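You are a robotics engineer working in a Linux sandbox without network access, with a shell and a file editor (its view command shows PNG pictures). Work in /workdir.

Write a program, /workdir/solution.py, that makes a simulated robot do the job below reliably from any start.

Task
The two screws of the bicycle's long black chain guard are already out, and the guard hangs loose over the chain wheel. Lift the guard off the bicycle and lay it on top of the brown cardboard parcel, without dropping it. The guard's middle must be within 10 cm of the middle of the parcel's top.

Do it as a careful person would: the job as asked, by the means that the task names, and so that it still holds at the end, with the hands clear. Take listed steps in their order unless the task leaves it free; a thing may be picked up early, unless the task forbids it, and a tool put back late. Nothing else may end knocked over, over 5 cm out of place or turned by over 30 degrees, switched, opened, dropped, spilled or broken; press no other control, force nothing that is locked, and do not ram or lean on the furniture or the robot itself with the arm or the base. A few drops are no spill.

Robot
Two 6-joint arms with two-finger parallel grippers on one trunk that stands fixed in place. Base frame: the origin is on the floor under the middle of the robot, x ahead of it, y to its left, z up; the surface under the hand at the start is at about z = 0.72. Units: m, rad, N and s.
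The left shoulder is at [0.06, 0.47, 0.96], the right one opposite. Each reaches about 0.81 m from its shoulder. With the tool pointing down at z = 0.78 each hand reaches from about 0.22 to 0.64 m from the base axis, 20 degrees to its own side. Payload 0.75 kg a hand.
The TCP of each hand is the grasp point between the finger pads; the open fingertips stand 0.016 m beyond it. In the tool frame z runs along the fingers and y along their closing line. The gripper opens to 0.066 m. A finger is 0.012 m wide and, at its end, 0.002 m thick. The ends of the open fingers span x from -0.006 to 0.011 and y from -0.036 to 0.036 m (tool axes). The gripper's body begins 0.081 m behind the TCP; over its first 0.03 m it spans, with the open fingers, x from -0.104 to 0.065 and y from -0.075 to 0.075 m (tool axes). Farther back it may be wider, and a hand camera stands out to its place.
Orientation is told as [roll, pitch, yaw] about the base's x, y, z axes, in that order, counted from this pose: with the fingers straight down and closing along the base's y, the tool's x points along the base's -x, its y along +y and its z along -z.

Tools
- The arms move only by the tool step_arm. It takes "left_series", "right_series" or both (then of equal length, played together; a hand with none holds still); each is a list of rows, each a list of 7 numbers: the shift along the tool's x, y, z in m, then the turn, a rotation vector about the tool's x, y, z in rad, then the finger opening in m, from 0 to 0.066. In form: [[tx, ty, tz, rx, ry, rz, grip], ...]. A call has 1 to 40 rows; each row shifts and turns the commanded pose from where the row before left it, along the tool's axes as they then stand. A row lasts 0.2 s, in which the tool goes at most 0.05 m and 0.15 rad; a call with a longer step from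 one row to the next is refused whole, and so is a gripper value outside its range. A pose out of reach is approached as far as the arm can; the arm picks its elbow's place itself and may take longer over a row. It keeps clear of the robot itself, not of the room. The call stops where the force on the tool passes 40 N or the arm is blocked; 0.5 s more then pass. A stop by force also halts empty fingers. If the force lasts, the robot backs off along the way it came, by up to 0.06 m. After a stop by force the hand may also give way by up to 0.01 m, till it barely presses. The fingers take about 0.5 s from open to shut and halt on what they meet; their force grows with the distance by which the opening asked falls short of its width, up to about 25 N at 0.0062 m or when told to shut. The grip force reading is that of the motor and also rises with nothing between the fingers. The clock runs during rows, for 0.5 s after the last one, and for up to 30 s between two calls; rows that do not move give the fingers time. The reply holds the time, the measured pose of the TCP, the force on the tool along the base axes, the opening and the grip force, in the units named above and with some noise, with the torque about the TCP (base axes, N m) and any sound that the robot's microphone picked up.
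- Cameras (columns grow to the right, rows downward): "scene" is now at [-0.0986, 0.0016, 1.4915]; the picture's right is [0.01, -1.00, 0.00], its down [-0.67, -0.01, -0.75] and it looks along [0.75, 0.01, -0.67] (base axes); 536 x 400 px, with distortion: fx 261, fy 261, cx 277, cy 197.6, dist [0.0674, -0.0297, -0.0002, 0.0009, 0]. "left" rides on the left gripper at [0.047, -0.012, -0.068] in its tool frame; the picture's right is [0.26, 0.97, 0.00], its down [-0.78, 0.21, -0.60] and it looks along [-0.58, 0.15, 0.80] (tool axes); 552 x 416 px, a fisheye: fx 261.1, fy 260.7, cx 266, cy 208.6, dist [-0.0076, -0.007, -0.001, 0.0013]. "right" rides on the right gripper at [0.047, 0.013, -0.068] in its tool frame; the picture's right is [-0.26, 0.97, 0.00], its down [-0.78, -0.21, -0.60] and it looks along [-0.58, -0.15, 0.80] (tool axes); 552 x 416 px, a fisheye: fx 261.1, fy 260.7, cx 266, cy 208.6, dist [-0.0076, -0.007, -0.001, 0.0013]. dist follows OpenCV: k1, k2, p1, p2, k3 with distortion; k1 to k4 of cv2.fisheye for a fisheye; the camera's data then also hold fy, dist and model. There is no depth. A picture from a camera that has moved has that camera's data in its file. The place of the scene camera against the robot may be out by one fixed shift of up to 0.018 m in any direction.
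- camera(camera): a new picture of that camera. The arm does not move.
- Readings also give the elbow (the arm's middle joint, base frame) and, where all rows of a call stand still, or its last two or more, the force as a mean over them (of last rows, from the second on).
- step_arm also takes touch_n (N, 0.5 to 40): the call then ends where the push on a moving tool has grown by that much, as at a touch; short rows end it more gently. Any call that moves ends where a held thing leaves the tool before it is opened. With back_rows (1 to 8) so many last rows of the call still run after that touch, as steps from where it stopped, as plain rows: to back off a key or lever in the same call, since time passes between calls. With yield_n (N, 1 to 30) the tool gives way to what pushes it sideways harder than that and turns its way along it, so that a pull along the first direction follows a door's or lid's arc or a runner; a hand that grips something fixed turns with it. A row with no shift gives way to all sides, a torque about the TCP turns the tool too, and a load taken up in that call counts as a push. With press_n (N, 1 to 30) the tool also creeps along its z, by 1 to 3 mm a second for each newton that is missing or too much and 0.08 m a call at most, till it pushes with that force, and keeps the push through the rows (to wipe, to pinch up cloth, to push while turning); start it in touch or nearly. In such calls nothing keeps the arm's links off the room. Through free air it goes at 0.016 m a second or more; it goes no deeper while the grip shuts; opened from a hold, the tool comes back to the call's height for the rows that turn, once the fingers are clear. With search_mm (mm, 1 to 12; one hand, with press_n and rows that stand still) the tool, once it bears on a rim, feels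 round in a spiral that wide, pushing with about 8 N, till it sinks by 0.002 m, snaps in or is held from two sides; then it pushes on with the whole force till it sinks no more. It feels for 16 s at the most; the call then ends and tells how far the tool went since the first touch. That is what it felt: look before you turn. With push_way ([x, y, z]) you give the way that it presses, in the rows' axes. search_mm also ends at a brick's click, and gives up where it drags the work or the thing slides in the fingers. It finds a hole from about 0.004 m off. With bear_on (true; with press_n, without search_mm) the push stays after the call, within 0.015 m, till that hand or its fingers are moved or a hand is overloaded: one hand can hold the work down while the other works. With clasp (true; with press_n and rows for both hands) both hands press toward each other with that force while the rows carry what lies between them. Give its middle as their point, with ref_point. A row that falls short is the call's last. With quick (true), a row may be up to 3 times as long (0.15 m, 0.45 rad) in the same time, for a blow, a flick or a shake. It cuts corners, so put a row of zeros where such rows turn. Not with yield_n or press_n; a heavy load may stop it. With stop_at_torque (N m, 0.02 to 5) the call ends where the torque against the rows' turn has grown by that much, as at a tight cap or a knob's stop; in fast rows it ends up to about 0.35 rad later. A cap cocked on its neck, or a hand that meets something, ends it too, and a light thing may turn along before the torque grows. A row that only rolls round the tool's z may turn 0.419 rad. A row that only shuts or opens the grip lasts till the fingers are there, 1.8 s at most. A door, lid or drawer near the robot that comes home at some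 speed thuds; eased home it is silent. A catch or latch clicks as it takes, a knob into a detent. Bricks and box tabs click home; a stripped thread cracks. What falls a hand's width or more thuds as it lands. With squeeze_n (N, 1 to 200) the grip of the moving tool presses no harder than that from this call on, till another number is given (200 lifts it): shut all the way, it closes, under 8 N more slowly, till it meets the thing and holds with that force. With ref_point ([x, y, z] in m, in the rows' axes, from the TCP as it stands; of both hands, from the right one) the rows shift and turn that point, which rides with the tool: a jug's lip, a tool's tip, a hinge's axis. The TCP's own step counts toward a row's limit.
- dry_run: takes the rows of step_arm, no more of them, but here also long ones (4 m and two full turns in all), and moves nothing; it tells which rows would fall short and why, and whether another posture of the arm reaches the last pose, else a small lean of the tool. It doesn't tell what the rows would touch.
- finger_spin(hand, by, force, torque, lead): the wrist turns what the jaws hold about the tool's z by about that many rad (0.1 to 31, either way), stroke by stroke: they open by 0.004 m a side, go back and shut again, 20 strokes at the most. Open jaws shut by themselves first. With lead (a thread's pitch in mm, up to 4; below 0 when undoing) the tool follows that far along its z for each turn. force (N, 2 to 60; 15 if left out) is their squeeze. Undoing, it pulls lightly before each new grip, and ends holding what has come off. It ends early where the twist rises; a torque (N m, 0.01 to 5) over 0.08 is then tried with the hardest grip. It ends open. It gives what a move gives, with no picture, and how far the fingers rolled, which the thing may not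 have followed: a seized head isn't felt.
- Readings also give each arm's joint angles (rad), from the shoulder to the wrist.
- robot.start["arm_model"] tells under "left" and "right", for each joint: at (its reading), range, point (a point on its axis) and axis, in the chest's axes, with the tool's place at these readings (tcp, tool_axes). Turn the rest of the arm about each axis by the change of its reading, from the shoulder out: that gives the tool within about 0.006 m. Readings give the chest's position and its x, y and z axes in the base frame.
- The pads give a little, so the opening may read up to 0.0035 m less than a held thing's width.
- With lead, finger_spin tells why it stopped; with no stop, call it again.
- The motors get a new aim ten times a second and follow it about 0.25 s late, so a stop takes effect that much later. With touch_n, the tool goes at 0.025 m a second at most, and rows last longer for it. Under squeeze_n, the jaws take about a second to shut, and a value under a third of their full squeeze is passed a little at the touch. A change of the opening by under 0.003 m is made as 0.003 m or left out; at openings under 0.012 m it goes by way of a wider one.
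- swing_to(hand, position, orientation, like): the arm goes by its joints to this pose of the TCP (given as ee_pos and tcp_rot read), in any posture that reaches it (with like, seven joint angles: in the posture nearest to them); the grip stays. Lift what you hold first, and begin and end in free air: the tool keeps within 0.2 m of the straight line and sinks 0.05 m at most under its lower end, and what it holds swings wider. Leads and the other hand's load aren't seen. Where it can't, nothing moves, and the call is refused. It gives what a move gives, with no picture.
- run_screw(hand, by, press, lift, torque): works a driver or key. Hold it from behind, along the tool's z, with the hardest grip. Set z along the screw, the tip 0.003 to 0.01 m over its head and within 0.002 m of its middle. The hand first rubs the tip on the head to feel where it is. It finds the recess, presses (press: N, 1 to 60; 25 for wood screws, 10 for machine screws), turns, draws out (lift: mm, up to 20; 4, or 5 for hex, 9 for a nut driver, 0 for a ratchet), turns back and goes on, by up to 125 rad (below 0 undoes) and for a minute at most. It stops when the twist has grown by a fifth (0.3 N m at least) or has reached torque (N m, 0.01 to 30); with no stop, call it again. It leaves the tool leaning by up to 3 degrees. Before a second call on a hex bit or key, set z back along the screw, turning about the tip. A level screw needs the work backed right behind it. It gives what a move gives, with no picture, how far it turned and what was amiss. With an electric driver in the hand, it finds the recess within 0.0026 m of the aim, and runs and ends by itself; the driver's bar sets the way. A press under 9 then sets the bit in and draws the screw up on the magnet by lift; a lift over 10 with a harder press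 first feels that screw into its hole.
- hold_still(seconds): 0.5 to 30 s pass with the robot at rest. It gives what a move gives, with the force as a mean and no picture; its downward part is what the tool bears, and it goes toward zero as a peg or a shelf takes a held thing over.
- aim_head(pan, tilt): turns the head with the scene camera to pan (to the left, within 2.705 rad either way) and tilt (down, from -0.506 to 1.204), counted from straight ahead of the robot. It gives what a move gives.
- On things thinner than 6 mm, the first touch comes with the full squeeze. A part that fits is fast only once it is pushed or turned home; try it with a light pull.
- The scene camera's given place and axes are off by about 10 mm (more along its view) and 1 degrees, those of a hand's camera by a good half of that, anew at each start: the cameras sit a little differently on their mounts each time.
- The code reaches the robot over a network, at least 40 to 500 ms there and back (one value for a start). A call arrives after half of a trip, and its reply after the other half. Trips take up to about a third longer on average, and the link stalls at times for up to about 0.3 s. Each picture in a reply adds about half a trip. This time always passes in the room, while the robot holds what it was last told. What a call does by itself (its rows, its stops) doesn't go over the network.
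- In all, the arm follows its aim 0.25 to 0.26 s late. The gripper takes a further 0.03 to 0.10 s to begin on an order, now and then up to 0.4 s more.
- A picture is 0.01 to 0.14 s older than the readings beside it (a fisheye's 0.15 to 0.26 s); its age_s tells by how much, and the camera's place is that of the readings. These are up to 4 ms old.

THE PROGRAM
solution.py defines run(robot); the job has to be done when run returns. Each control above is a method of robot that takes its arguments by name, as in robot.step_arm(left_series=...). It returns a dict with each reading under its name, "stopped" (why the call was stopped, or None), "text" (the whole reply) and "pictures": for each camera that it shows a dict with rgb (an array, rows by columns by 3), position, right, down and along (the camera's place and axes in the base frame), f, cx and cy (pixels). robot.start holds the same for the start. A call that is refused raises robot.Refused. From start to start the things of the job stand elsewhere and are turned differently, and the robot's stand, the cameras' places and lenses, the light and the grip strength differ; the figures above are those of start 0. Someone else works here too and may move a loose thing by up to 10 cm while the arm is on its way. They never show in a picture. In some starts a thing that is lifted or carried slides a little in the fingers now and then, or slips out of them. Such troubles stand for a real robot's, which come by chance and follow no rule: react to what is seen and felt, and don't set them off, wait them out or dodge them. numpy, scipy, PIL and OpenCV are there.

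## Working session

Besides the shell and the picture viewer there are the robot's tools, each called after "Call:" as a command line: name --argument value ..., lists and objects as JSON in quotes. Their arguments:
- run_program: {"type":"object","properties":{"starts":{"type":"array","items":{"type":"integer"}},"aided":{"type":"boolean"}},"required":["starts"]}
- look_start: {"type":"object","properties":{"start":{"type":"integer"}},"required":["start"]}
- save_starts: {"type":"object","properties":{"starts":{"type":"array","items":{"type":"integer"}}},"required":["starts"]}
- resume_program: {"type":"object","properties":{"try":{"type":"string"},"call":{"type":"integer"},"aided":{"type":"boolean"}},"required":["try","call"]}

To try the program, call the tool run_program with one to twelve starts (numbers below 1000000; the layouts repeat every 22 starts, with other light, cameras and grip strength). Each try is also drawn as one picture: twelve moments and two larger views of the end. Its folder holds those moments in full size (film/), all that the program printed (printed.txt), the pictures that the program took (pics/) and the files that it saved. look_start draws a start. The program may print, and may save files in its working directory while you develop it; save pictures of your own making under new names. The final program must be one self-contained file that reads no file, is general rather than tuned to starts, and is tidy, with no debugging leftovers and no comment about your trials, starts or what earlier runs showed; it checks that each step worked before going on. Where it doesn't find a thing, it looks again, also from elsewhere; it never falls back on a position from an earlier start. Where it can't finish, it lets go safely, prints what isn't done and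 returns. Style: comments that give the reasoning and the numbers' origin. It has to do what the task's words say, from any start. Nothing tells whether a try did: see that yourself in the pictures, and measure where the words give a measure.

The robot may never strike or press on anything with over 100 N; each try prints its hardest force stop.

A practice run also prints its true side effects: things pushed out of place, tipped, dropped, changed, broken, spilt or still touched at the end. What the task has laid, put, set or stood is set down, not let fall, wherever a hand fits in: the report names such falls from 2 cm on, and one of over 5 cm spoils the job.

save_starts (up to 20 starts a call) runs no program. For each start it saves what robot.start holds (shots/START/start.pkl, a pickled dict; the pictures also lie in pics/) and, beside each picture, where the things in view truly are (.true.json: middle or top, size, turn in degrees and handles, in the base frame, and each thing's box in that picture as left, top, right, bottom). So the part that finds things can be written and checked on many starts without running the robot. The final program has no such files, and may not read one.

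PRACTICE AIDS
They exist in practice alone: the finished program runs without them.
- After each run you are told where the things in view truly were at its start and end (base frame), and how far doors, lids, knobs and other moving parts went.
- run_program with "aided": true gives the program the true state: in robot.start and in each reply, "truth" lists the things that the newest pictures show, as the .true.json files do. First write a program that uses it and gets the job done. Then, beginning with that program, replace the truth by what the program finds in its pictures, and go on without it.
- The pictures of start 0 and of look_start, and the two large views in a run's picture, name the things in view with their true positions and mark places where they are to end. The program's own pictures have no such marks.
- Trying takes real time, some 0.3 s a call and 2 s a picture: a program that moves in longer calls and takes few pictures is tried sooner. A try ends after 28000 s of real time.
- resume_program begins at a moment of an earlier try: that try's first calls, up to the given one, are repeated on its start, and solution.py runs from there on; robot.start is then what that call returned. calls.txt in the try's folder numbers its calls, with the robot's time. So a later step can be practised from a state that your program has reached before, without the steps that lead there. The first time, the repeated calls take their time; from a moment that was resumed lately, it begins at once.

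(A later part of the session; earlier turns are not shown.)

```bash
cd /workdir/dev; cat p3_models.py p3b_models.py
```

```text
# ---------------------------------------------------------------- shapes

class Fingers:
    """The fingertips' outline as the hand camera sees it, in the tool frame."""

    def __init__(self, opening):
        self.opening = opening

    def side(self, sign, points):
        return (np.asarray(points) + [0, self.opening / 2, 0]) * [1, sign, 1]

    def edges(self, eye):
        # Measured in hand-camera pictures: the back of a finger, its end, the edge of its pad.
        lines = (([[0.0085, 0.0022, 0.0174], [0.0162, 0.0177, -0.02]], X + Y),
                 ([[0.0085, 0, 0.0174], [-0.001, 0, 0.0174]], Z),
                 ([[-0.001, 0, 0.0174], [-0.0214, 0.0054, -0.04]], -X - Y))
        return np.concatenate([edge_strip(self.side(s, line), out * [1, s, 1], 0.001)
                               for s in (1, -1) for line, out in lines])

    def hulls(self):
        """Point sets whose hulls cover the fingers: a wedge and a root for each."""
        wedge = [[0.0085, 0, 0.0174], [-0.001, 0, 0.0174], [0.0085, 0.0022, 0.0174],
                 [0.018, 0.002, -0.026], [0.018, 0.021, -0.026], [-0.017, 0.004, -0.026]]
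        root = [[x, y, z] for x in (-0.028, 0.025) for y in (0.007, 0.029) for z in (-0.06, -0.1)]
        root = wedge[3:] + root + [[0.025, y, -0.035] for y in (0.007, 0.029)]
        return [self.side(s, part) for s in (1, -1) for part in (wedge, root)]

    def misfit(self, view, poses):
        return 0.0


class Guard:
    """The chain guard: a flat plate shaped like a hockey stick, with a flange along its top.

    Its frame lies in the middle of its 0.498 x 0.111 x 0.031 m box: x to the curved nose,
    y to the flange, z out of the lettered face. The outline was measured in close pictures.
    """

    FACE, RIM, TOP, ROUND = 0.0155, -0.0145, 0.0555, 0.005
    WEIGHT = np.array([0.025, 0.026, 0.01])     # the centroid of plate and flange
    BACK = np.array([[-0.249, 0.044], [-0.248, 0.05], [-0.2424, 0.0555], [0.138, 0.0555]]
                    + [[0.138 + 0.111 * np.sin(a), -0.0555 + 0.111 * np.cos(a)]
                       for a in np.radians(np.arange(10, 91, 10))])
    BELLY = np.array([[0.249, -0.0555], [0.2166, -0.0555], [0.2056, -0.035], [0.19, -0.018],
                      [0.166, -0.0016], [0.145, 0.005], [0.124, 0.006], [0.108, -0.003],
                      [0.094, -0.0204], [0, -0.01], [-0.1, 0.0053], [-0.18, 0.023],
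                      [-0.243, 0.0373], [-0.249, 0.044]])

    LOGO = np.array([0.084, 0.0215, FACE])      # a gold hexagon, 22 x 16 mm, beside the lettering

    def __init__(self, lit=False):
        """`lit`: it hangs upright, so the glossy flange is much brighter than the face."""
        self.lit = lit

        def left_of(points, ahead):
            return np.cross(Z, ahead)

        def at(line, z):
            return np.column_stack([line, np.full(len(line), z)])

        self.bend = edge_strip(at(self.BACK, self.FACE - self.ROUND), left_of, 0.002)
        self.bend[:, 0] -= self.ROUND * self.bend[:, 2]         # the axis of the rounded corner
        self.sheet = np.concatenate([
            edge_strip(at(self.BACK, self.RIM), -Z, 0.002),
            edge_strip(at(self.BELLY, self.FACE), left_of, 0.002)] + [
            edge_strip([[*end, self.RIM], [*end, self.FACE - self.ROUND]], -Y, 0.002)
            for end in self.BACK[[0, -1]]])
        sixths = np.radians(np.arange(0, 361, 60))
        hexagon = self.LOGO[:2] + np.column_stack([0.011 * np.cos(sixths), 0.009 * np.sin(sixths)])
        self.print = np.concatenate([edge_strip(at(line, self.FACE), left_of, 0.001) for line in (
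            hexagon, [[0.066, 0.029], [-0.006, 0.029]], [[0.007, 0.0135], [0.054, 0.0135]])])
        self.plate = np.vstack([self.BACK, self.BELLY]).astype(np.float32)
        spine = self.bend[5::12]
        self.inside = np.vstack([spine[:, 0] - 0.004 * spine[:, 2] + self.ROUND * Z,
                                 spine[4:, 0] - 0.024 * spine[4:, 2] + self.ROUND * Z])
        self.body = np.vstack([self.sheet[::5, 0], self.bend[::5, 0], self.inside])

    def balls(self, T):
        """Rows (x, y, z, radius) that cover the guard at T."""
        points = apply(T, self.body[::3])
        return np.column_stack([points, np.full(len(points), 0.005)])

    def covered(self, points, eye):
        """Which points the guard's own plate or flange hides from the eye."""
        sight = unit(eye - points)
        run = (self.FACE - points[:, 2]) / sight[:, 2]
        hidden = np.array([r > 0.004 and cv2.pointPolygonTest(self.plate, tuple(p), False) > 0
                           for r, p in zip(run, points[:, :2] + run[:, None] * sight[:, :2])])
        legs, gap = np.diff(self.BACK, axis=0), self.BACK[:-1] - points[:, None, :2]
        cross = sight[:, :1] * legs[:, 1] - sight[:, 1:2] * legs[:, 0] + 1e-12
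        run = (gap[..., 0] * legs[:, 1] - gap[..., 1] * legs[:, 0]) / cross
        share = (gap[..., 0] * sight[:, 1:2] - gap[..., 1] * sight[:, :1]) / cross
        depth = points[:, 2:] + run * sight[:, 2:]
        return hidden | ((run > 0.004) & (share >= 0) & (share <= 1)
                         & (depth > self.RIM) & (depth < self.FACE - self.ROUND)).any(1)

    def edges(self, eye):
        """The edges in sight; the rounded corner counts where it is the silhouette, or lit."""
        centre, ahead, out = np.moveaxis(self.bend, 1, 0)
        sight = eye - centre
        graze = unit(np.cross(ahead, sight))
        graze *= np.sign((graze * (out + Z)).sum(1, keepdims=True))
        flange, face = (sight * out).sum(1) > self.ROUND, eye[2] > self.FACE
        edges = [self.sheet, np.stack([centre + self.ROUND * graze, ahead, graze], 1)[flange != face]]
        for i in np.flatnonzero(np.diff(flange[10:])) + 10:     # where the flange curves out of sight
            top = centre[i] + self.ROUND * out[i]
            edges.append(edge_strip([top, [*top[:2], self.RIM]], out[i], 0.002))
        if self.lit and face:
            edges.append(np.stack([centre + self.ROUND * unit(out + Z), ahead, out - Z], 1)[flange])
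        if self.lit and unit(eye - self.LOGO)[2] > 0.2:
            edges.append(self.print)
        edges = np.concatenate(edges)
        return edges[~self.covered(edges[:, 0], eye)]

    def misfit(self, view, poses):
        cost = view.bright(apply(poses, self.inside))
        if self.lit and unit(apply(inverse(poses[0]), view.eye) - self.LOGO)[2] > 0.2:
            cost -= 0.2 * view.gold[view.cell(view.project(apply(poses, self.LOGO)))]
        return cost



def arc(centre, axis, radius, first=0, last=360):
    """Corners of an upright ring; angles in degrees, counted upward from the forward side."""
    ahead = unit(np.cross(axis, Z))
    angles = np.radians(np.linspace(first, last, round((last - first) / 10) + 1))[:, None]
    return centre + radius * (np.cos(angles) * ahead + np.sin(angles) * np.cross(ahead, unit(axis)))


class Bicycle:
    """The bicycle on its stand as tubes (corners, radius), measured in rectified pictures.

    Its frame lies on the floor under the crank axle: x forward, y to the rider's left, z up.
    """

    REAR, CRANK, FRONT = np.array([[-0.5, 0, 1.112], [0, 0, 1.058], [0.618, -0.04, 1.063]])
    STEERED = [0.61, 0.75, 0.27]                # the front axle
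    # Unscrewed, the guard drops onto the crank's boss: tail 25 degrees down, top leaning out.
    HANGING = pose(axes([0.094, -0.957, -0.276], [-0.409, -0.289, 0.866]), [-0.126, -0.057, 1.022])
    PLAIN = [(arc(REAR, Y, 0.327, 195, 345), 0.022),            # rear tyre
             (arc(REAR, Y, 0.338, 0, 180), 0.033),              # and with its mudguard
             (arc(FRONT, STEERED, 0.327, 170, 390), 0.021),     # front tyre
             ([[-0.04, 0, 1.16], [-0.24, 0, 1.68]], 0.015),     # seat tube
             ([[0.09, 0, 1.145], [0.39, 0, 1.43]], 0.015),      # down tube
             ([[-0.48, -0.055, 1.14], [-0.22, -0.02, 1.55]], 0.009)]    # seat stay
    OTHER = [(arc(FRONT, STEERED, 0.34, 30, 170), 0.033),       # front mudguard
             ([[0.09, 0, 1.145], CRANK, [-0.04, 0, 1.16]], 0.018),
             ([[0.618, -0.04, 1.063], [0.52, -0.03, 1.17], [0.42, 0, 1.39]], 0.055),    # fork
             ([[0.42, 0, 1.39], [0.28, 0, 1.72]], 0.035),       # head tube
             ([[0.33, 0, 1.6], [-0.22, 0, 1.62]], 0.016),       # top tube
             ([[0.28, 0, 1.72], [0.17, -0.16, 1.7], [0, -0.07, 1.63]], 0.04),   # handlebar
             ([[-0.87, -0.06, 1.52], [-0.27, -0.06, 1.52]], 0.02),      # rack
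             ([[-0.6, -0.07, 1.52], [-0.5, -0.07, 1.112]], 0.01),
             ([[-0.5, -0.085, 1.11], [-0.5, 0.085, 1.11]], 0.04),       # rear hub
             ([[-0.5, -0.075, 1.11], [-0.47, -0.17, 0.73], [-0.47, 0.17, 0.73]], 0.014),   # stand
             ([[0, -0.025, 1.058], [-0.15, -0.032, 1.078], [-0.5, -0.055, 1.112]], 0.011),
             ([[0, -0.047, 1.154], [-0.5, -0.047, 1.15]], 0.006),       # chain
             ([[0, -0.047, 0.96], [-0.5, -0.047, 1.07]], 0.006),
             (arc(CRANK - 0.047 * Y, Y, 0.096), 0.006),                 # chain wheel
             (arc(CRANK - 0.047 * Y, Y, 0.05), 0.006),
             ([[0, -0.08, 1.058], CRANK], 0.018),
             ([[0, -0.085, 1.058], [-0.135, -0.09, 0.942]], 0.009),     # crank
             ([[-0.158, -0.12, 0.942], [-0.158, -0.19, 0.942], [-0.112, -0.19, 0.942],
               [-0.112, -0.12, 0.942]], 0.018),                         # pedal
             (arc(REAR, Y, 0.23), 0.02), (arc(REAR, Y, 0.13), 0.03),    # spokes
             (arc(FRONT, STEERED, 0.23), 0.02), (arc(FRONT, STEERED, 0.13), 0.03)]

    def __init__(self):
        self.tubes = [(*along(corners, 0.004), radius) for corners, radius in self.PLAIN]
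        self.spine = np.vstack([points[::8] for points, _, _ in self.tubes])

    def edges(self, eye):
        """Both silhouettes of the tubes that stand out plainly."""
        strips = []
        for points, ahead, radius in self.tubes:
            out = unit(np.cross(ahead, eye - points))
            strips += [np.stack([points + s * radius * out, ahead, s * out], 1) for s in (1, -1)]
        return np.concatenate(strips)

    def misfit(self, view, poses):
        return view.bright(apply(poses, self.spine))

    def balls(self, T):
        """Rows (x, y, z, radius) that cover the bicycle standing at T."""
        parts = [(along(corners, 0.006)[0], radius) for corners, radius in self.PLAIN + self.OTHER]
        return np.vstack([np.column_stack([apply(T, p), np.full(len(p), r)]) for p, r in parts])


class Parcel:
    """The cardboard box, 0.30 x 0.22 x 0.15 m, about the middle of its top."""

    HALF, HEIGHT = np.array([0.15, 0.11]), 0.15

    def __init__(self):
        ring = np.array([[1, 1], [-1, 1], [-1, -1], [1, -1]]) * self.HALF
        self.top = np.column_stack([ring, np.zeros(4)])
        self.corners = np.vstack([self.top, self.top - self.HEIGHT * Z])

    def box(self, T):
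        return shifted(T, -self.HEIGHT / 2 * T[:3, 2]), np.r_[self.HALF, self.HEIGHT / 2]

    def edges(self, eye):
        """The top's four edges, and the foot and outer uprights of the sides in sight."""
        ends = list(zip(self.top, np.roll(self.top, -1, 0)))
        normals = [unit(a + b) for a, b in ends]
        seen = [(eye - a) @ n > 0 for (a, _), n in zip(ends, normals)]
        down, strips = -self.HEIGHT * Z, []
        for i, ((a, b), normal) in enumerate(zip(ends, normals)):
            strips.append(edge_strip([a, b], Z if seen[i] else normal, 0.003))
            if seen[i]:
                strips.append(edge_strip([a + down, b + down], -Z, 0.003))
                strips += [edge_strip([c, c + down], unit(c - d), 0.003) for c, d, hidden in
                           ((a, b, not seen[i - 1]), (b, a, not seen[(i + 1) % 4])) if hidden]
        return np.concatenate(strips)

    def misfit(self, view, poses):
        """Cardboard has to lie just inside the top's edges, and none well outside the box."""
        inner = along(np.vstack([self.top, self.top[:1]]) * 0.88, 0.04)[0]
        cells = view.cell(view.project(apply(poses, inner)))
        return 0.5 * ((1 - view.cardboard[cells]) * view.usable[cells]).mean(-1)


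GUARD, LIT_GUARD, BICYCLE, PARCEL = Guard(), Guard(lit=True), Bicycle(), Parcel()
```

```bash
cd /workdir/dev; cat p4_arm.py p5_find.py p6_hand.py
```

```text
# ---------------------------------------------------------------- arms

class Arm:
    """Kinematics and bulk of one arm with its wrist bent one way (`bend` is 1 or -1).

    Lengths and limits are those of robot.start["arm_model"], the limits less about 0.1 rad.
    """

    UPPER, FORE, HAND = np.array([0.0596, 0, 0.3]), 0.3, 0.2
    LOW = np.array([-2.6, -1.7, 0.45, -2.95, -1.75, -2.95])
    HIGH = np.array([2.6, 1.18, 3.0, 2.95, 2.12, 2.95])
    STRAIGHT = 0.2                  # with less bend than this the wrist cannot follow tool rows
    STRETCHED = 1.35                # with less at the elbow, friction alone can read as 40 N
    # Rail, motor, wrist and the two cameras: (x, y, z, radius) in the tool frame.
    BODY = np.array([[0, y, -0.09, 0.023] for y in (-0.056, -0.028, 0, 0.028, 0.056)]
                    + [[0, 0, -0.12, 0.04], [0, 0, -0.16, 0.04], [0, 0, -0.2, 0.045],
                       [-0.05, 0, -0.105, 0.028], [-0.085, 0, -0.12, 0.034], [0.05, 0, -0.077, 0.022]])
    FINGER = np.array([[0.004, 0.002, 0.012, 0.005], [0.002, 0.006, -0.001, 0.008],
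                       [0, 0.01, -0.016, 0.012], [0, 0.015, -0.036, 0.017], [0, 0.017, -0.06, 0.02]])

    def __init__(self, side, bend=1):
        self.sign, self.bend = -1 if side == "left" else 1, bend
        self.shoulder = np.array([0.06, -0.47 * self.sign, 0.96])
        self.low, self.high = self.LOW.copy(), self.HIGH.copy()
        (self.low if bend > 0 else self.high)[4] = bend * self.STRAIGHT

    def links(self, q):
        """Tool pose and elbow at one set of joint angles, or at a stack."""
        q = np.moveaxis(np.asarray(q), -1, 0)
        R = about(self.sign * Z, q[0]) @ about(Y, q[1])
        elbow = self.shoulder + R @ self.UPPER
        R = R @ about(Y, q[2])
        wrist = elbow + self.FORE * R[..., 2]
        R = R @ about(self.sign * Z, q[3]) @ about(Y, q[4]) @ about(self.sign * Z, q[5])
        return pose(R, wrist + self.HAND * R[..., 2]), elbow

    def solve(self, T):
        """Joint angles for one tool pose or a stack; NaN where it is out of reach."""
        upper, lean = np.linalg.norm(self.UPPER), np.arctan2(self.UPPER[0], self.UPPER[2])
        x, y, z = np.moveaxis(T[..., :3, 3] - self.HAND * T[..., :3, 2] - self.shoulder, -1, 0)
        fold = (x * x + y * y + z * z - upper ** 2 - self.FORE ** 2) / (2 * upper * self.FORE)
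        fold, waist = np.arccos(np.clip(fold, -1, 1)), np.arctan2(y, x)
        rise = (np.arctan2(np.hypot(x, y), z)
                - np.arctan2(self.FORE * np.sin(fold), upper + self.FORE * np.cos(fold)))
        W = self.bend * np.swapaxes(about(Z, waist) @ about(Y, rise + fold), -1, -2) @ T[..., :3, :3]
        q = np.stack([self.sign * waist, rise - lean, fold + lean,
                      self.sign * np.arctan2(W[..., 1, 2], W[..., 0, 2]),
                      self.bend * np.arccos(np.clip(self.bend * W[..., 2, 2], -1, 1)),
                      self.sign * np.arctan2(W[..., 2, 1], -W[..., 2, 0])], -1)
        return np.where(((q > self.low) & (q < self.high)).all(-1, keepdims=True), q, np.nan)

    def strain(self, q):
        """A cost for a stretched arm, and for joints with no room left for corrections."""
        left = np.minimum(q - self.low, self.high - q) / [0.2, 0.2, 0.3, 0.3, 0.35, 0.3]
        stretch = np.maximum(self.STRETCHED - q[..., 2], 0) / 0.6
        return np.nan_to_num((np.clip(1 - left, 0, 1) ** 2).sum(-1) + stretch ** 2, nan=np.inf)

    def gripper(self, opening):
        """Balls (x, y, z, radius) that cover the hand, in the tool frame."""
        finger = self.FINGER + [0, opening / 2, 0, 0]
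        return np.vstack([finger, finger * [1, -1, 1, 1], self.BODY])

    def balls(self, q, load):
        """Centres and radii of the balls of `load` (tool frame) and of the two long links."""
        T, elbow = self.links(q)
        wrist = T[..., :3, 3] - self.HAND * T[..., :3, 2]
        share = np.linspace(0, 1, 8)[1:, None]
        fore = wrist[..., None, :] + share * (elbow - wrist)[..., None, :]
        upper = elbow[..., None, :] + share[:5] * (self.shoulder - elbow)[..., None, :]
        return (np.concatenate([apply(T, load[:, :3]), fore, upper], -2),
                np.r_[load[:, 3], np.full(12, 0.042)])


def box_gap(points, T, half):
    """Signed distance of points from a box about the pose T."""
    out = np.abs((points - T[:3, 3]) @ T[:3, :3]) - half
    return np.linalg.norm(np.maximum(out, 0), axis=-1) + np.minimum(out.max(-1), 0)


class Room:
    """What an arm has to keep clear of: balls, boxes and the counter."""

    # The robot's own shoulder plate, and its neck with the head.
    TRUNK = [(pose(position=[-0.02, 0, 0.8]), np.array([0.19, 0.58, 0.11])),
             (pose(position=[-0.14, 0, 1.25]), np.array([0.08, 0.08, 0.33]))]

    def __init__(self, balls, boxes=()):
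        self.radii, self.tree = balls[:, 3], cKDTree(balls[:, :3])
        self.boxes = self.TRUNK + list(boxes)

    def gap(self, points):
        far, index = self.tree.query(points, distance_upper_bound=0.2)
        gap = np.minimum(far - np.append(self.radii, 0)[index], points[..., 2] - TABLE)
        return np.minimum.reduce([gap] + [box_gap(points, *box) for box in self.boxes])

    def clearance(self, arm, q, load):
        """The least gap of the arm and its load to the room, for a stack of joint angles."""
        gap, reached = np.full(q.shape[:-1], -np.inf), ~np.isnan(q[..., 0])
        if reached.any():
            centres, radii = arm.balls(q[reached], load)
            # What the hand holds must also keep off the arm's own links.
            own = np.linalg.norm(centres[:, :-12, None] - centres[:, None, -10:], axis=-1).min(-1)
            gap[reached] = np.minimum((self.gap(centres) - radii).min(-1),
                                      (own - radii[:-12] - 0.02).min(-1))
        return gap


def between(a, b, step=0.03):
    """Joint angles from a to b, both included, at most `step` rad apart."""
    return np.linspace(a, b, int(np.abs(b - a).max() / step) + 2)


def find_way(arm, room, load, start, goal, margin=0.035):
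    """Corners of a joint path that keeps `margin` from the room, or None (RRT-connect).

    The margin covers the cameras' and the arm's errors, some 15 mm each. Near an end that is
    itself closer than that, the path only has to draw away from things as it leaves the end.
    """
    ends = np.array([start, goal])
    tools, tight = arm.links(ends)[0][:, :3, 3], room.clearance(arm, ends, load)

    def free(q):
        away = np.linalg.norm(arm.links(q)[0][:, None, :3, 3] - tools, axis=-1)
        needed = np.minimum(margin, (tight - 0.003 + 0.2 * away).min(1))
        return room.clearance(arm, q, load) >= needed

    def grow(tree, aim):
        near = min(tree, key=lambda path: np.abs(path[-1] - aim) @ [3, 3, 2, 1, 1, 0.7])
        line = between(near[-1], aim)
        reached = np.append(free(line), False).argmin()
        if reached < 2:
            return None
        tree.append(near + [line[reached - 1 if reached == len(line) else reached // 2]])
        return tree[-1]

    if free(between(start, goal)).all():
        return [start, goal]
    chance, trees, found = np.random.default_rng(0), ([[start]], [[goal]]), []
    for attempt in range(600):
        side = attempt % 2
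        aim = start + chance.random() * (goal - start) + chance.normal(size=6) * chance.uniform(0.1, 0.9)
        one = grow(trees[side], np.clip(aim, np.minimum(arm.low, ends.min(0)), np.maximum(arm.high, ends.max(0))))
        other = one and grow(trees[1 - side], one[-1])
        if other and np.allclose(one[-1], other[-1]):
            path = (one + other[-2::-1])[::1 - 2 * side]
            found.append(np.vstack([between(a, b, 0.2)[:-1] for a, b in zip(path, path[1:])] + [goal]))
            if len(found) == 4:
                break
    if not found:
        return None
    rest = min(found, key=lambda path: np.abs(np.diff(path, axis=0)).sum())
    way = [start]
    while len(rest) > 1:                        # cut every corner that can be cut
        last = next(i for i in range(len(rest) - 1, 0, -1) if i == 1 or free(between(rest[0], rest[i])).all())
        way.append(rest[last])
        rest = rest[last:]
    return way


# ---------------------------------------------------------------- finding things

def standing(xs, ys, yaws, T=np.eye(4)):
    """All poses that T takes when it is turned about the vertical and shifted over a grid."""
    x, y, yaw = (grid.ravel() for grid in np.meshgrid(xs, ys, yaws))
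    return pose(about(Z, yaw), np.column_stack([x, y, 0 * x])) @ T


def upright(T, height):
    """T set level at this height."""
    return pose(turn(np.arctan2(T[1, 0], T[0, 0]) * Z), [*T[:2, 3], height])


def leaders(poses, merits, count, apart):
    """The best poses, leaving out those within `apart` (m) of a better one."""
    marks, merits, best = apply(poses, np.array([[-0.2, 0, 0], [0.2, 0, 0]])), merits.copy(), []
    for _ in range(count):
        i = merits.argmax()
        best.append(poses[i])
        merits[np.linalg.norm(marks - marks[i], axis=-1).max(1) < apart] = -np.inf
    return best


def sampled(view, chart, poses, points):
    """Mean of a chart over a model's points, for each of many poses."""
    return np.concatenate([chart[view.cell(view.project(apply(part, points)))].mean(1)
                           for part in np.array_split(poses, len(poses) // 4000 + 1)])


def dark_streaks(view, width):
    """1 where the picture is much darker than its surroundings within `width` px."""
    disc = cv2.getStructuringElement(cv2.MORPH_ELLIPSE, (width, width))
    around = cv2.morphologyEx(view.grey, cv2.MORPH_CLOSE, disc)
    return np.clip(3 * (1 - view.grey / (around + 0.05)) - 0.9, 0, 1) * (view.grey < 0.45)


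def find_bicycle(view):
    """The bicycle's pose, from its dark tubes and tyres; None if nothing fits."""
    streaks = dark_streaks(view, 27)
    chart = np.where(view.usable, cv2.GaussianBlur(streaks, (0, 0), 5), 0.15)
    poses = standing(np.arange(0.3, 1.1, 0.04), np.arange(-0.9, 0.9, 0.03), np.radians(np.arange(-170, -9, 4)))
    fits = [align(view, BICYCLE, T, [0.03, 0.03, 0.012, 0.015, 0.015, 0.05], Bicycle.CRANK, swarm=1200)
            for T in leaders(poses, sampled(view, chart, poses, BICYCLE.spine), 3, 0.08)]
    T, support = max(fits, key=lambda fit: fit[1])
    if support < 0.35:
        return None
    # It stands level; a tilt in the fit is the camera's, so only the crank's place is kept.
    return upright(pose(T[:3, :3], apply(T, Bicycle.CRANK)), 0)


def find_parcel(view):
    """The pose of the parcel's top: the box that covers most cardboard and least counter."""
    count, _, boxes, middles = cv2.connectedComponentsWithStats((view.cardboard > 0.5).astype(np.uint8))
    worth = (view.cardboard - (1 - view.cardboard) * np.clip((view.grey - 0.4) * 5, 0, 1)) * view.usable
    worth = np.ascontiguousarray(worth[::2, ::2], np.float32)

    def cover(corners):
        mask = np.zeros(worth.shape, np.uint8)
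        cv2.fillConvexPoly(mask, cv2.convexHull(np.int32(np.clip(corners, -999, 999) * 4)), 1, shift=3)
        return cv2.mean(worth, mask)[0] * cv2.countNonZero(mask)

    best, most = None, 0
    for blob in 1 + np.argsort(-boxes[1:, 4])[:2]:
        ray = view.rays(middles[blob])[0]
        if ray[2] > -0.2:
            continue
        x, y, _ = view.eye + ray * (TABLE + 0.7 * Parcel.HEIGHT - view.eye[2]) / ray[2]
        near = np.arange(-0.1, 0.101, 0.02)
        poses = standing(x + near, y + near, np.radians(np.arange(0, 180, 12)),
                         pose(position=(TABLE + Parcel.HEIGHT) * Z))
        merits = [cover(corners) for corners in view.project(apply(poses, PARCEL.corners))]
        if max(merits) > most:
            best, most = poses[np.argmax(merits)], max(merits)
    if best is None:
        return None
    T, support = align(view, PARCEL, best, [0.015, 0.015, 0.005, 0.015, 0.015, 0.1], swarm=1000)
    return upright(T, TABLE + Parcel.HEIGHT) if support > 0.45 else None


def find_guard(view, bicycle, last):
    """The guard's pose: about where it last was, on the bicycle, or lying anywhere; or None."""
    fits = [align(view, LIT_GUARD, bicycle @ Bicycle.HANGING, [0.012] * 3 + [0.04, 0.03, 0.03], swarm=1200)]
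    if last is not None:
        fits.append(align(view, GUARD, last, [0.015] * 3 + [0.15, 0.06, 0.08], swarm=1200))
    T, support = max(fits, key=lambda fit: fit[1])
    if support > 0.66:
        return T
    # The bicycle's own tubes are as dark as the guard, so they count for little.
    tubes = np.zeros(view.grey.shape, np.uint8)
    for u, v in view.project(BICYCLE.balls(bicycle)[:, :3]):
        cv2.circle(tubes, (int(u), int(v)), 5, 1, -1)
    dark = cv2.GaussianBlur(dark_streaks(view, 45), (0, 0), 2)
    inside = np.where(view.usable, np.where(tubes, 0.4 * dark, dark), 0.3)
    outside = dark * view.usable * (1 - tubes)
    fringe = np.vstack([GUARD.sheet[::12, 0] + 0.025 * GUARD.sheet[::12, 2] * [1, 1, 0],
                        GUARD.bend[::12, 0] + 0.03 * GUARD.bend[::12, 2]])
    fringe = fringe[[cv2.pointPolygonTest(GUARD.plate, tuple(p[:2]), True) < -0.01 for p in fringe]]
    spots = standing(np.arange(0.16, 1, 0.02), np.arange(-0.9, 0.9, 0.02), [0])
    for height in TABLE + np.array([0.015, 0.09, Parcel.HEIGHT + 0.02]):
        places = shifted(spots, height * Z)
        places = places[inside[view.cell(view.project(places[:, :3, 3]))] > 0.35]
        turns = np.concatenate([standing([0], [0], np.radians(np.arange(0, 360, 6)),
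                                         pose(about(X, roll)) @ pose(position=-Guard.WEIGHT))
                                for roll in (0, np.pi)])
        poses = (places[:, None] @ turns).reshape(-1, 4, 4)
        if len(poses):
            merits = sampled(view, inside, poses, GUARD.inside[::2])
            poses = poses[np.argsort(-merits)[:8000]]
            merits = np.sort(merits)[::-1][:8000] - 0.7 * sampled(view, outside, poses, fringe)
            fits += [align(view, GUARD, T, [0.02, 0.02, 0.02, 0.25, 0.15, 0.08], swarm=1000)
                     for T in leaders(poses, merits, 3, 0.05)]
    T, support = max(fits, key=lambda fit: fit[1])
    return T if support > 0.5 else None


# ---------------------------------------------------------------- moving a hand

class Setback(Exception):
    """A step did not work out; the job looks again and goes on from what it then sees."""


class Hand:
    """One arm with its gripper and camera, moved by joint paths that are sent as tool rows."""

    # Friction lets each joint's command swing this far (rad) before the joint turns back;
    # measured in free air. At the shoulder that is 2 cm at the tool, so it is fed forward.
    PLAY = np.array([0.004, 0.036, 0.011, 0.003, 0.006, 0.003])
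    FAST, STEADY, SLOW = 0.035, 0.02, 0.005     # m per row: empty, carrying, near things
    OPEN = 0.066

    def __init__(self, robot, side):
        self.robot, self.side, self.arms = robot, side, [Arm(side, 1), Arm(side, -1)]
        self.read(robot.start)
        self.aim, self.opening, self.home = self.tool, self.width, self.q
        self.bias, self.slack = np.zeros(6), np.zeros(6)
        # The camera sits up to 12 mm off its stated place; the fingers in view show where.
        view = View(robot.start["pictures"][side])
        self.stated = view.place = inverse(self.tool) @ view.place
        fingers, support = align(view, Fingers(self.width), np.eye(4),
                                 [0.005, 0.004, 0.005, 0.006, 0.006, 0.006], view.eye, swarm=800)
        self.mount = inverse(fingers) @ self.stated if support > 0.5 else self.stated

    def read(self, reply):
        turned = Rotation.from_euler("xyz", reply[self.side + "_tcp_rot"]).as_matrix()
        self.tool = pose(turned @ DOWN, reply[self.side + "_ee_pos"])
        self.q = np.delete(np.array(reply[self.side + "_joint angles"], float), 2)   # 2 is a dummy
        self.arm, self.width = self.arms[int(self.q[4] < 0)], reply[self.side + "_grip_width"]
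        self.reply = reply

    @property
    def holds(self):
        """Whether the shut fingers have anything between them; the bare plate reads 2.7 mm."""
        return self.opening == 0 and self.width > 0.0012

    def send(self, aims, **options):
        """Commands these tool poses, a row each. Returns why the robot stopped, or None."""
        rows, at = [], self.aim
        for aim in aims:
            step = inverse(at) @ aim
            spin, shift = turn_of(step[:3, :3]), step[:3, 3]
            parts = int(max(np.linalg.norm(shift) / 0.049, np.linalg.norm(spin) / 0.149)) + 1
            rows += [[*map(float, shift @ turn(spin * i / parts) / parts), *map(float, spin / parts),
                      float(self.opening)] for i in range(parts)]
            at = aim
        for first in range(0, len(rows), 40):
            self.read(self.robot.step_arm(**{self.side + "_series": rows[first:first + 40]}, **options))
            if self.reply["stopped"]:
                # A stop makes the measured pose the commanded one.
                self.aim, self.bias, self.slack = self.tool, np.zeros(6), np.zeros(6)
                return self.reply["stopped"]
        self.aim = at
        return None

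    def swing(self, q):
        """Goes to nearby joint angles by the joints, as a nearly straight wrist needs it."""
        aim = self.arm.links(q + self.bias)[0]
        angles = Rotation.from_matrix(aim[:3, :3] @ DOWN).as_euler("xyz")
        self.read(self.robot.swing_to(hand=self.side, position=aim[:3, 3].tolist(), orientation=angles.tolist(),
                                      like=np.insert(q, 2, 0).tolist()))
        self.aim, self.slack = self.tool if self.reply["stopped"] else aim, np.zeros(6)
        return self.reply["stopped"]

    def travel(self, corners, pace):
        """Like follow, for a path on which the wrist may pass from one bend to the other."""
        path = np.vstack([between(a, b) for a, b in zip(corners, corners[1:])])
        straight = np.abs(path[:, 4]) < 0.95 * Arm.STRAIGHT
        for run in np.split(np.arange(len(path)), np.flatnonzero(np.diff(straight)) + 1):
            if straight[run[0]]:
                stopped = self.swing(path[min(run[-1] + 2, len(path) - 1)])
            else:
                stopped = self.follow(path[run[min(2, len(run) - 1):]], pace)
            if stopped:
                return stopped
        return None

    def follow(self, corners, pace):
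        """Runs a joint path from here, easing in and out. Returns why it stopped, or None."""
        before, corners = self.q, [self.q, *corners]
        path = np.vstack([between(a, b, 0.01) for a, b in zip(corners, corners[1:])])
        tools = self.arm.links(path)[0]
        spins = Rotation.from_matrix(np.swapaxes(tools[:-1, :3, :3], 1, 2) @ tools[1:, :3, :3]).magnitude()
        # A turn counts as the sweep of the guard's ends, 0.25 m from the fingers.
        run = np.r_[0, np.cumsum(np.maximum(np.linalg.norm(np.diff(tools[:, :3, 3], axis=0), axis=1),
                                            0.25 * spins) + 1e-9)]
        ticks = np.arange(int(run[-1] / pace) + 2 + 2 * (run[-1] > 0.04))
        speed = np.minimum(np.minimum(ticks + 1, ticks[::-1] + 1) / 3, 1)
        marks = np.cumsum(speed) * run[-1] / speed.sum()
        aims, last = [], before
        for q in np.column_stack([np.interp(marks, run, joint) for joint in path.T]):
            sense = np.clip((q - last) / 0.002, -1, 1)
            self.slack = np.clip(self.slack + sense * self.PLAY, -self.PLAY / 2, self.PLAY / 2)
            aims.append(self.arm.links(q + self.bias + self.slack)[0])
            last = q
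        stopped = self.send(aims)
        if not stopped:
            # What is left is sag under the load; the cap keeps a blocked hand to some 25 N.
            self.bias = np.clip(self.bias + 0.8 * (last - self.q), -0.045, 0.045)
        return stopped

    def slide(self, goal, pace):
        """Moves the tool straight to a pose. Returns why it stopped, or None."""
        for _ in range(3):
            step = inverse(self.tool) @ goal
            shares = np.linspace(0, 1, int(np.linalg.norm(step[:3, 3]) / 0.02) + 2)[1:, None]
            way = self.arm.solve(nudged(self.tool, shares * np.r_[step[:3, 3], turn_of(step[:3, :3])], np.zeros(3)))
            if np.isnan(way).any() or np.abs(np.diff([self.q, *way], axis=0)).max() > 1.0:
                return "out of reach"
            stopped = self.follow(way, pace)
            if not self.dragged(stopped):
                break
            pace = self.SLOW / 2
        return stopped

    def dragged(self, stopped):
        """Whether a stop may have come from the joints' friction, not from a touch."""
        return bool(stopped) and "force" in stopped and self.q[2] < Arm.STRETCHED

    def settle(self, goal, within=0.002):
        """Like slide, and repeated for as long as that brings the readings nearer."""
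        before = np.inf
        while True:
            stopped = self.slide(goal, self.SLOW)
            short = np.linalg.norm(self.tool[:3, 3] - goal[:3, 3])
            if stopped or not within < short < 0.75 * before:
                return stopped
            before = short

    def grip(self, opening, squeeze=200):
        self.opening = opening
        return self.send([self.aim] * 4, squeeze_n=squeeze)

    def look(self):
        """A hand-camera picture, placed by the calibrated mount, with the fingers masked."""
        self.read(self.robot.hold_still(seconds=0.5))       # the picture is up to 0.26 s old
        view = View(self.robot.camera(camera=self.side)["pictures"][self.side])
        view.place = self.tool @ self.mount
        for part in Fingers(self.width).hulls():
            view.hide(apply(self.tool, part), 5)
        return view
```

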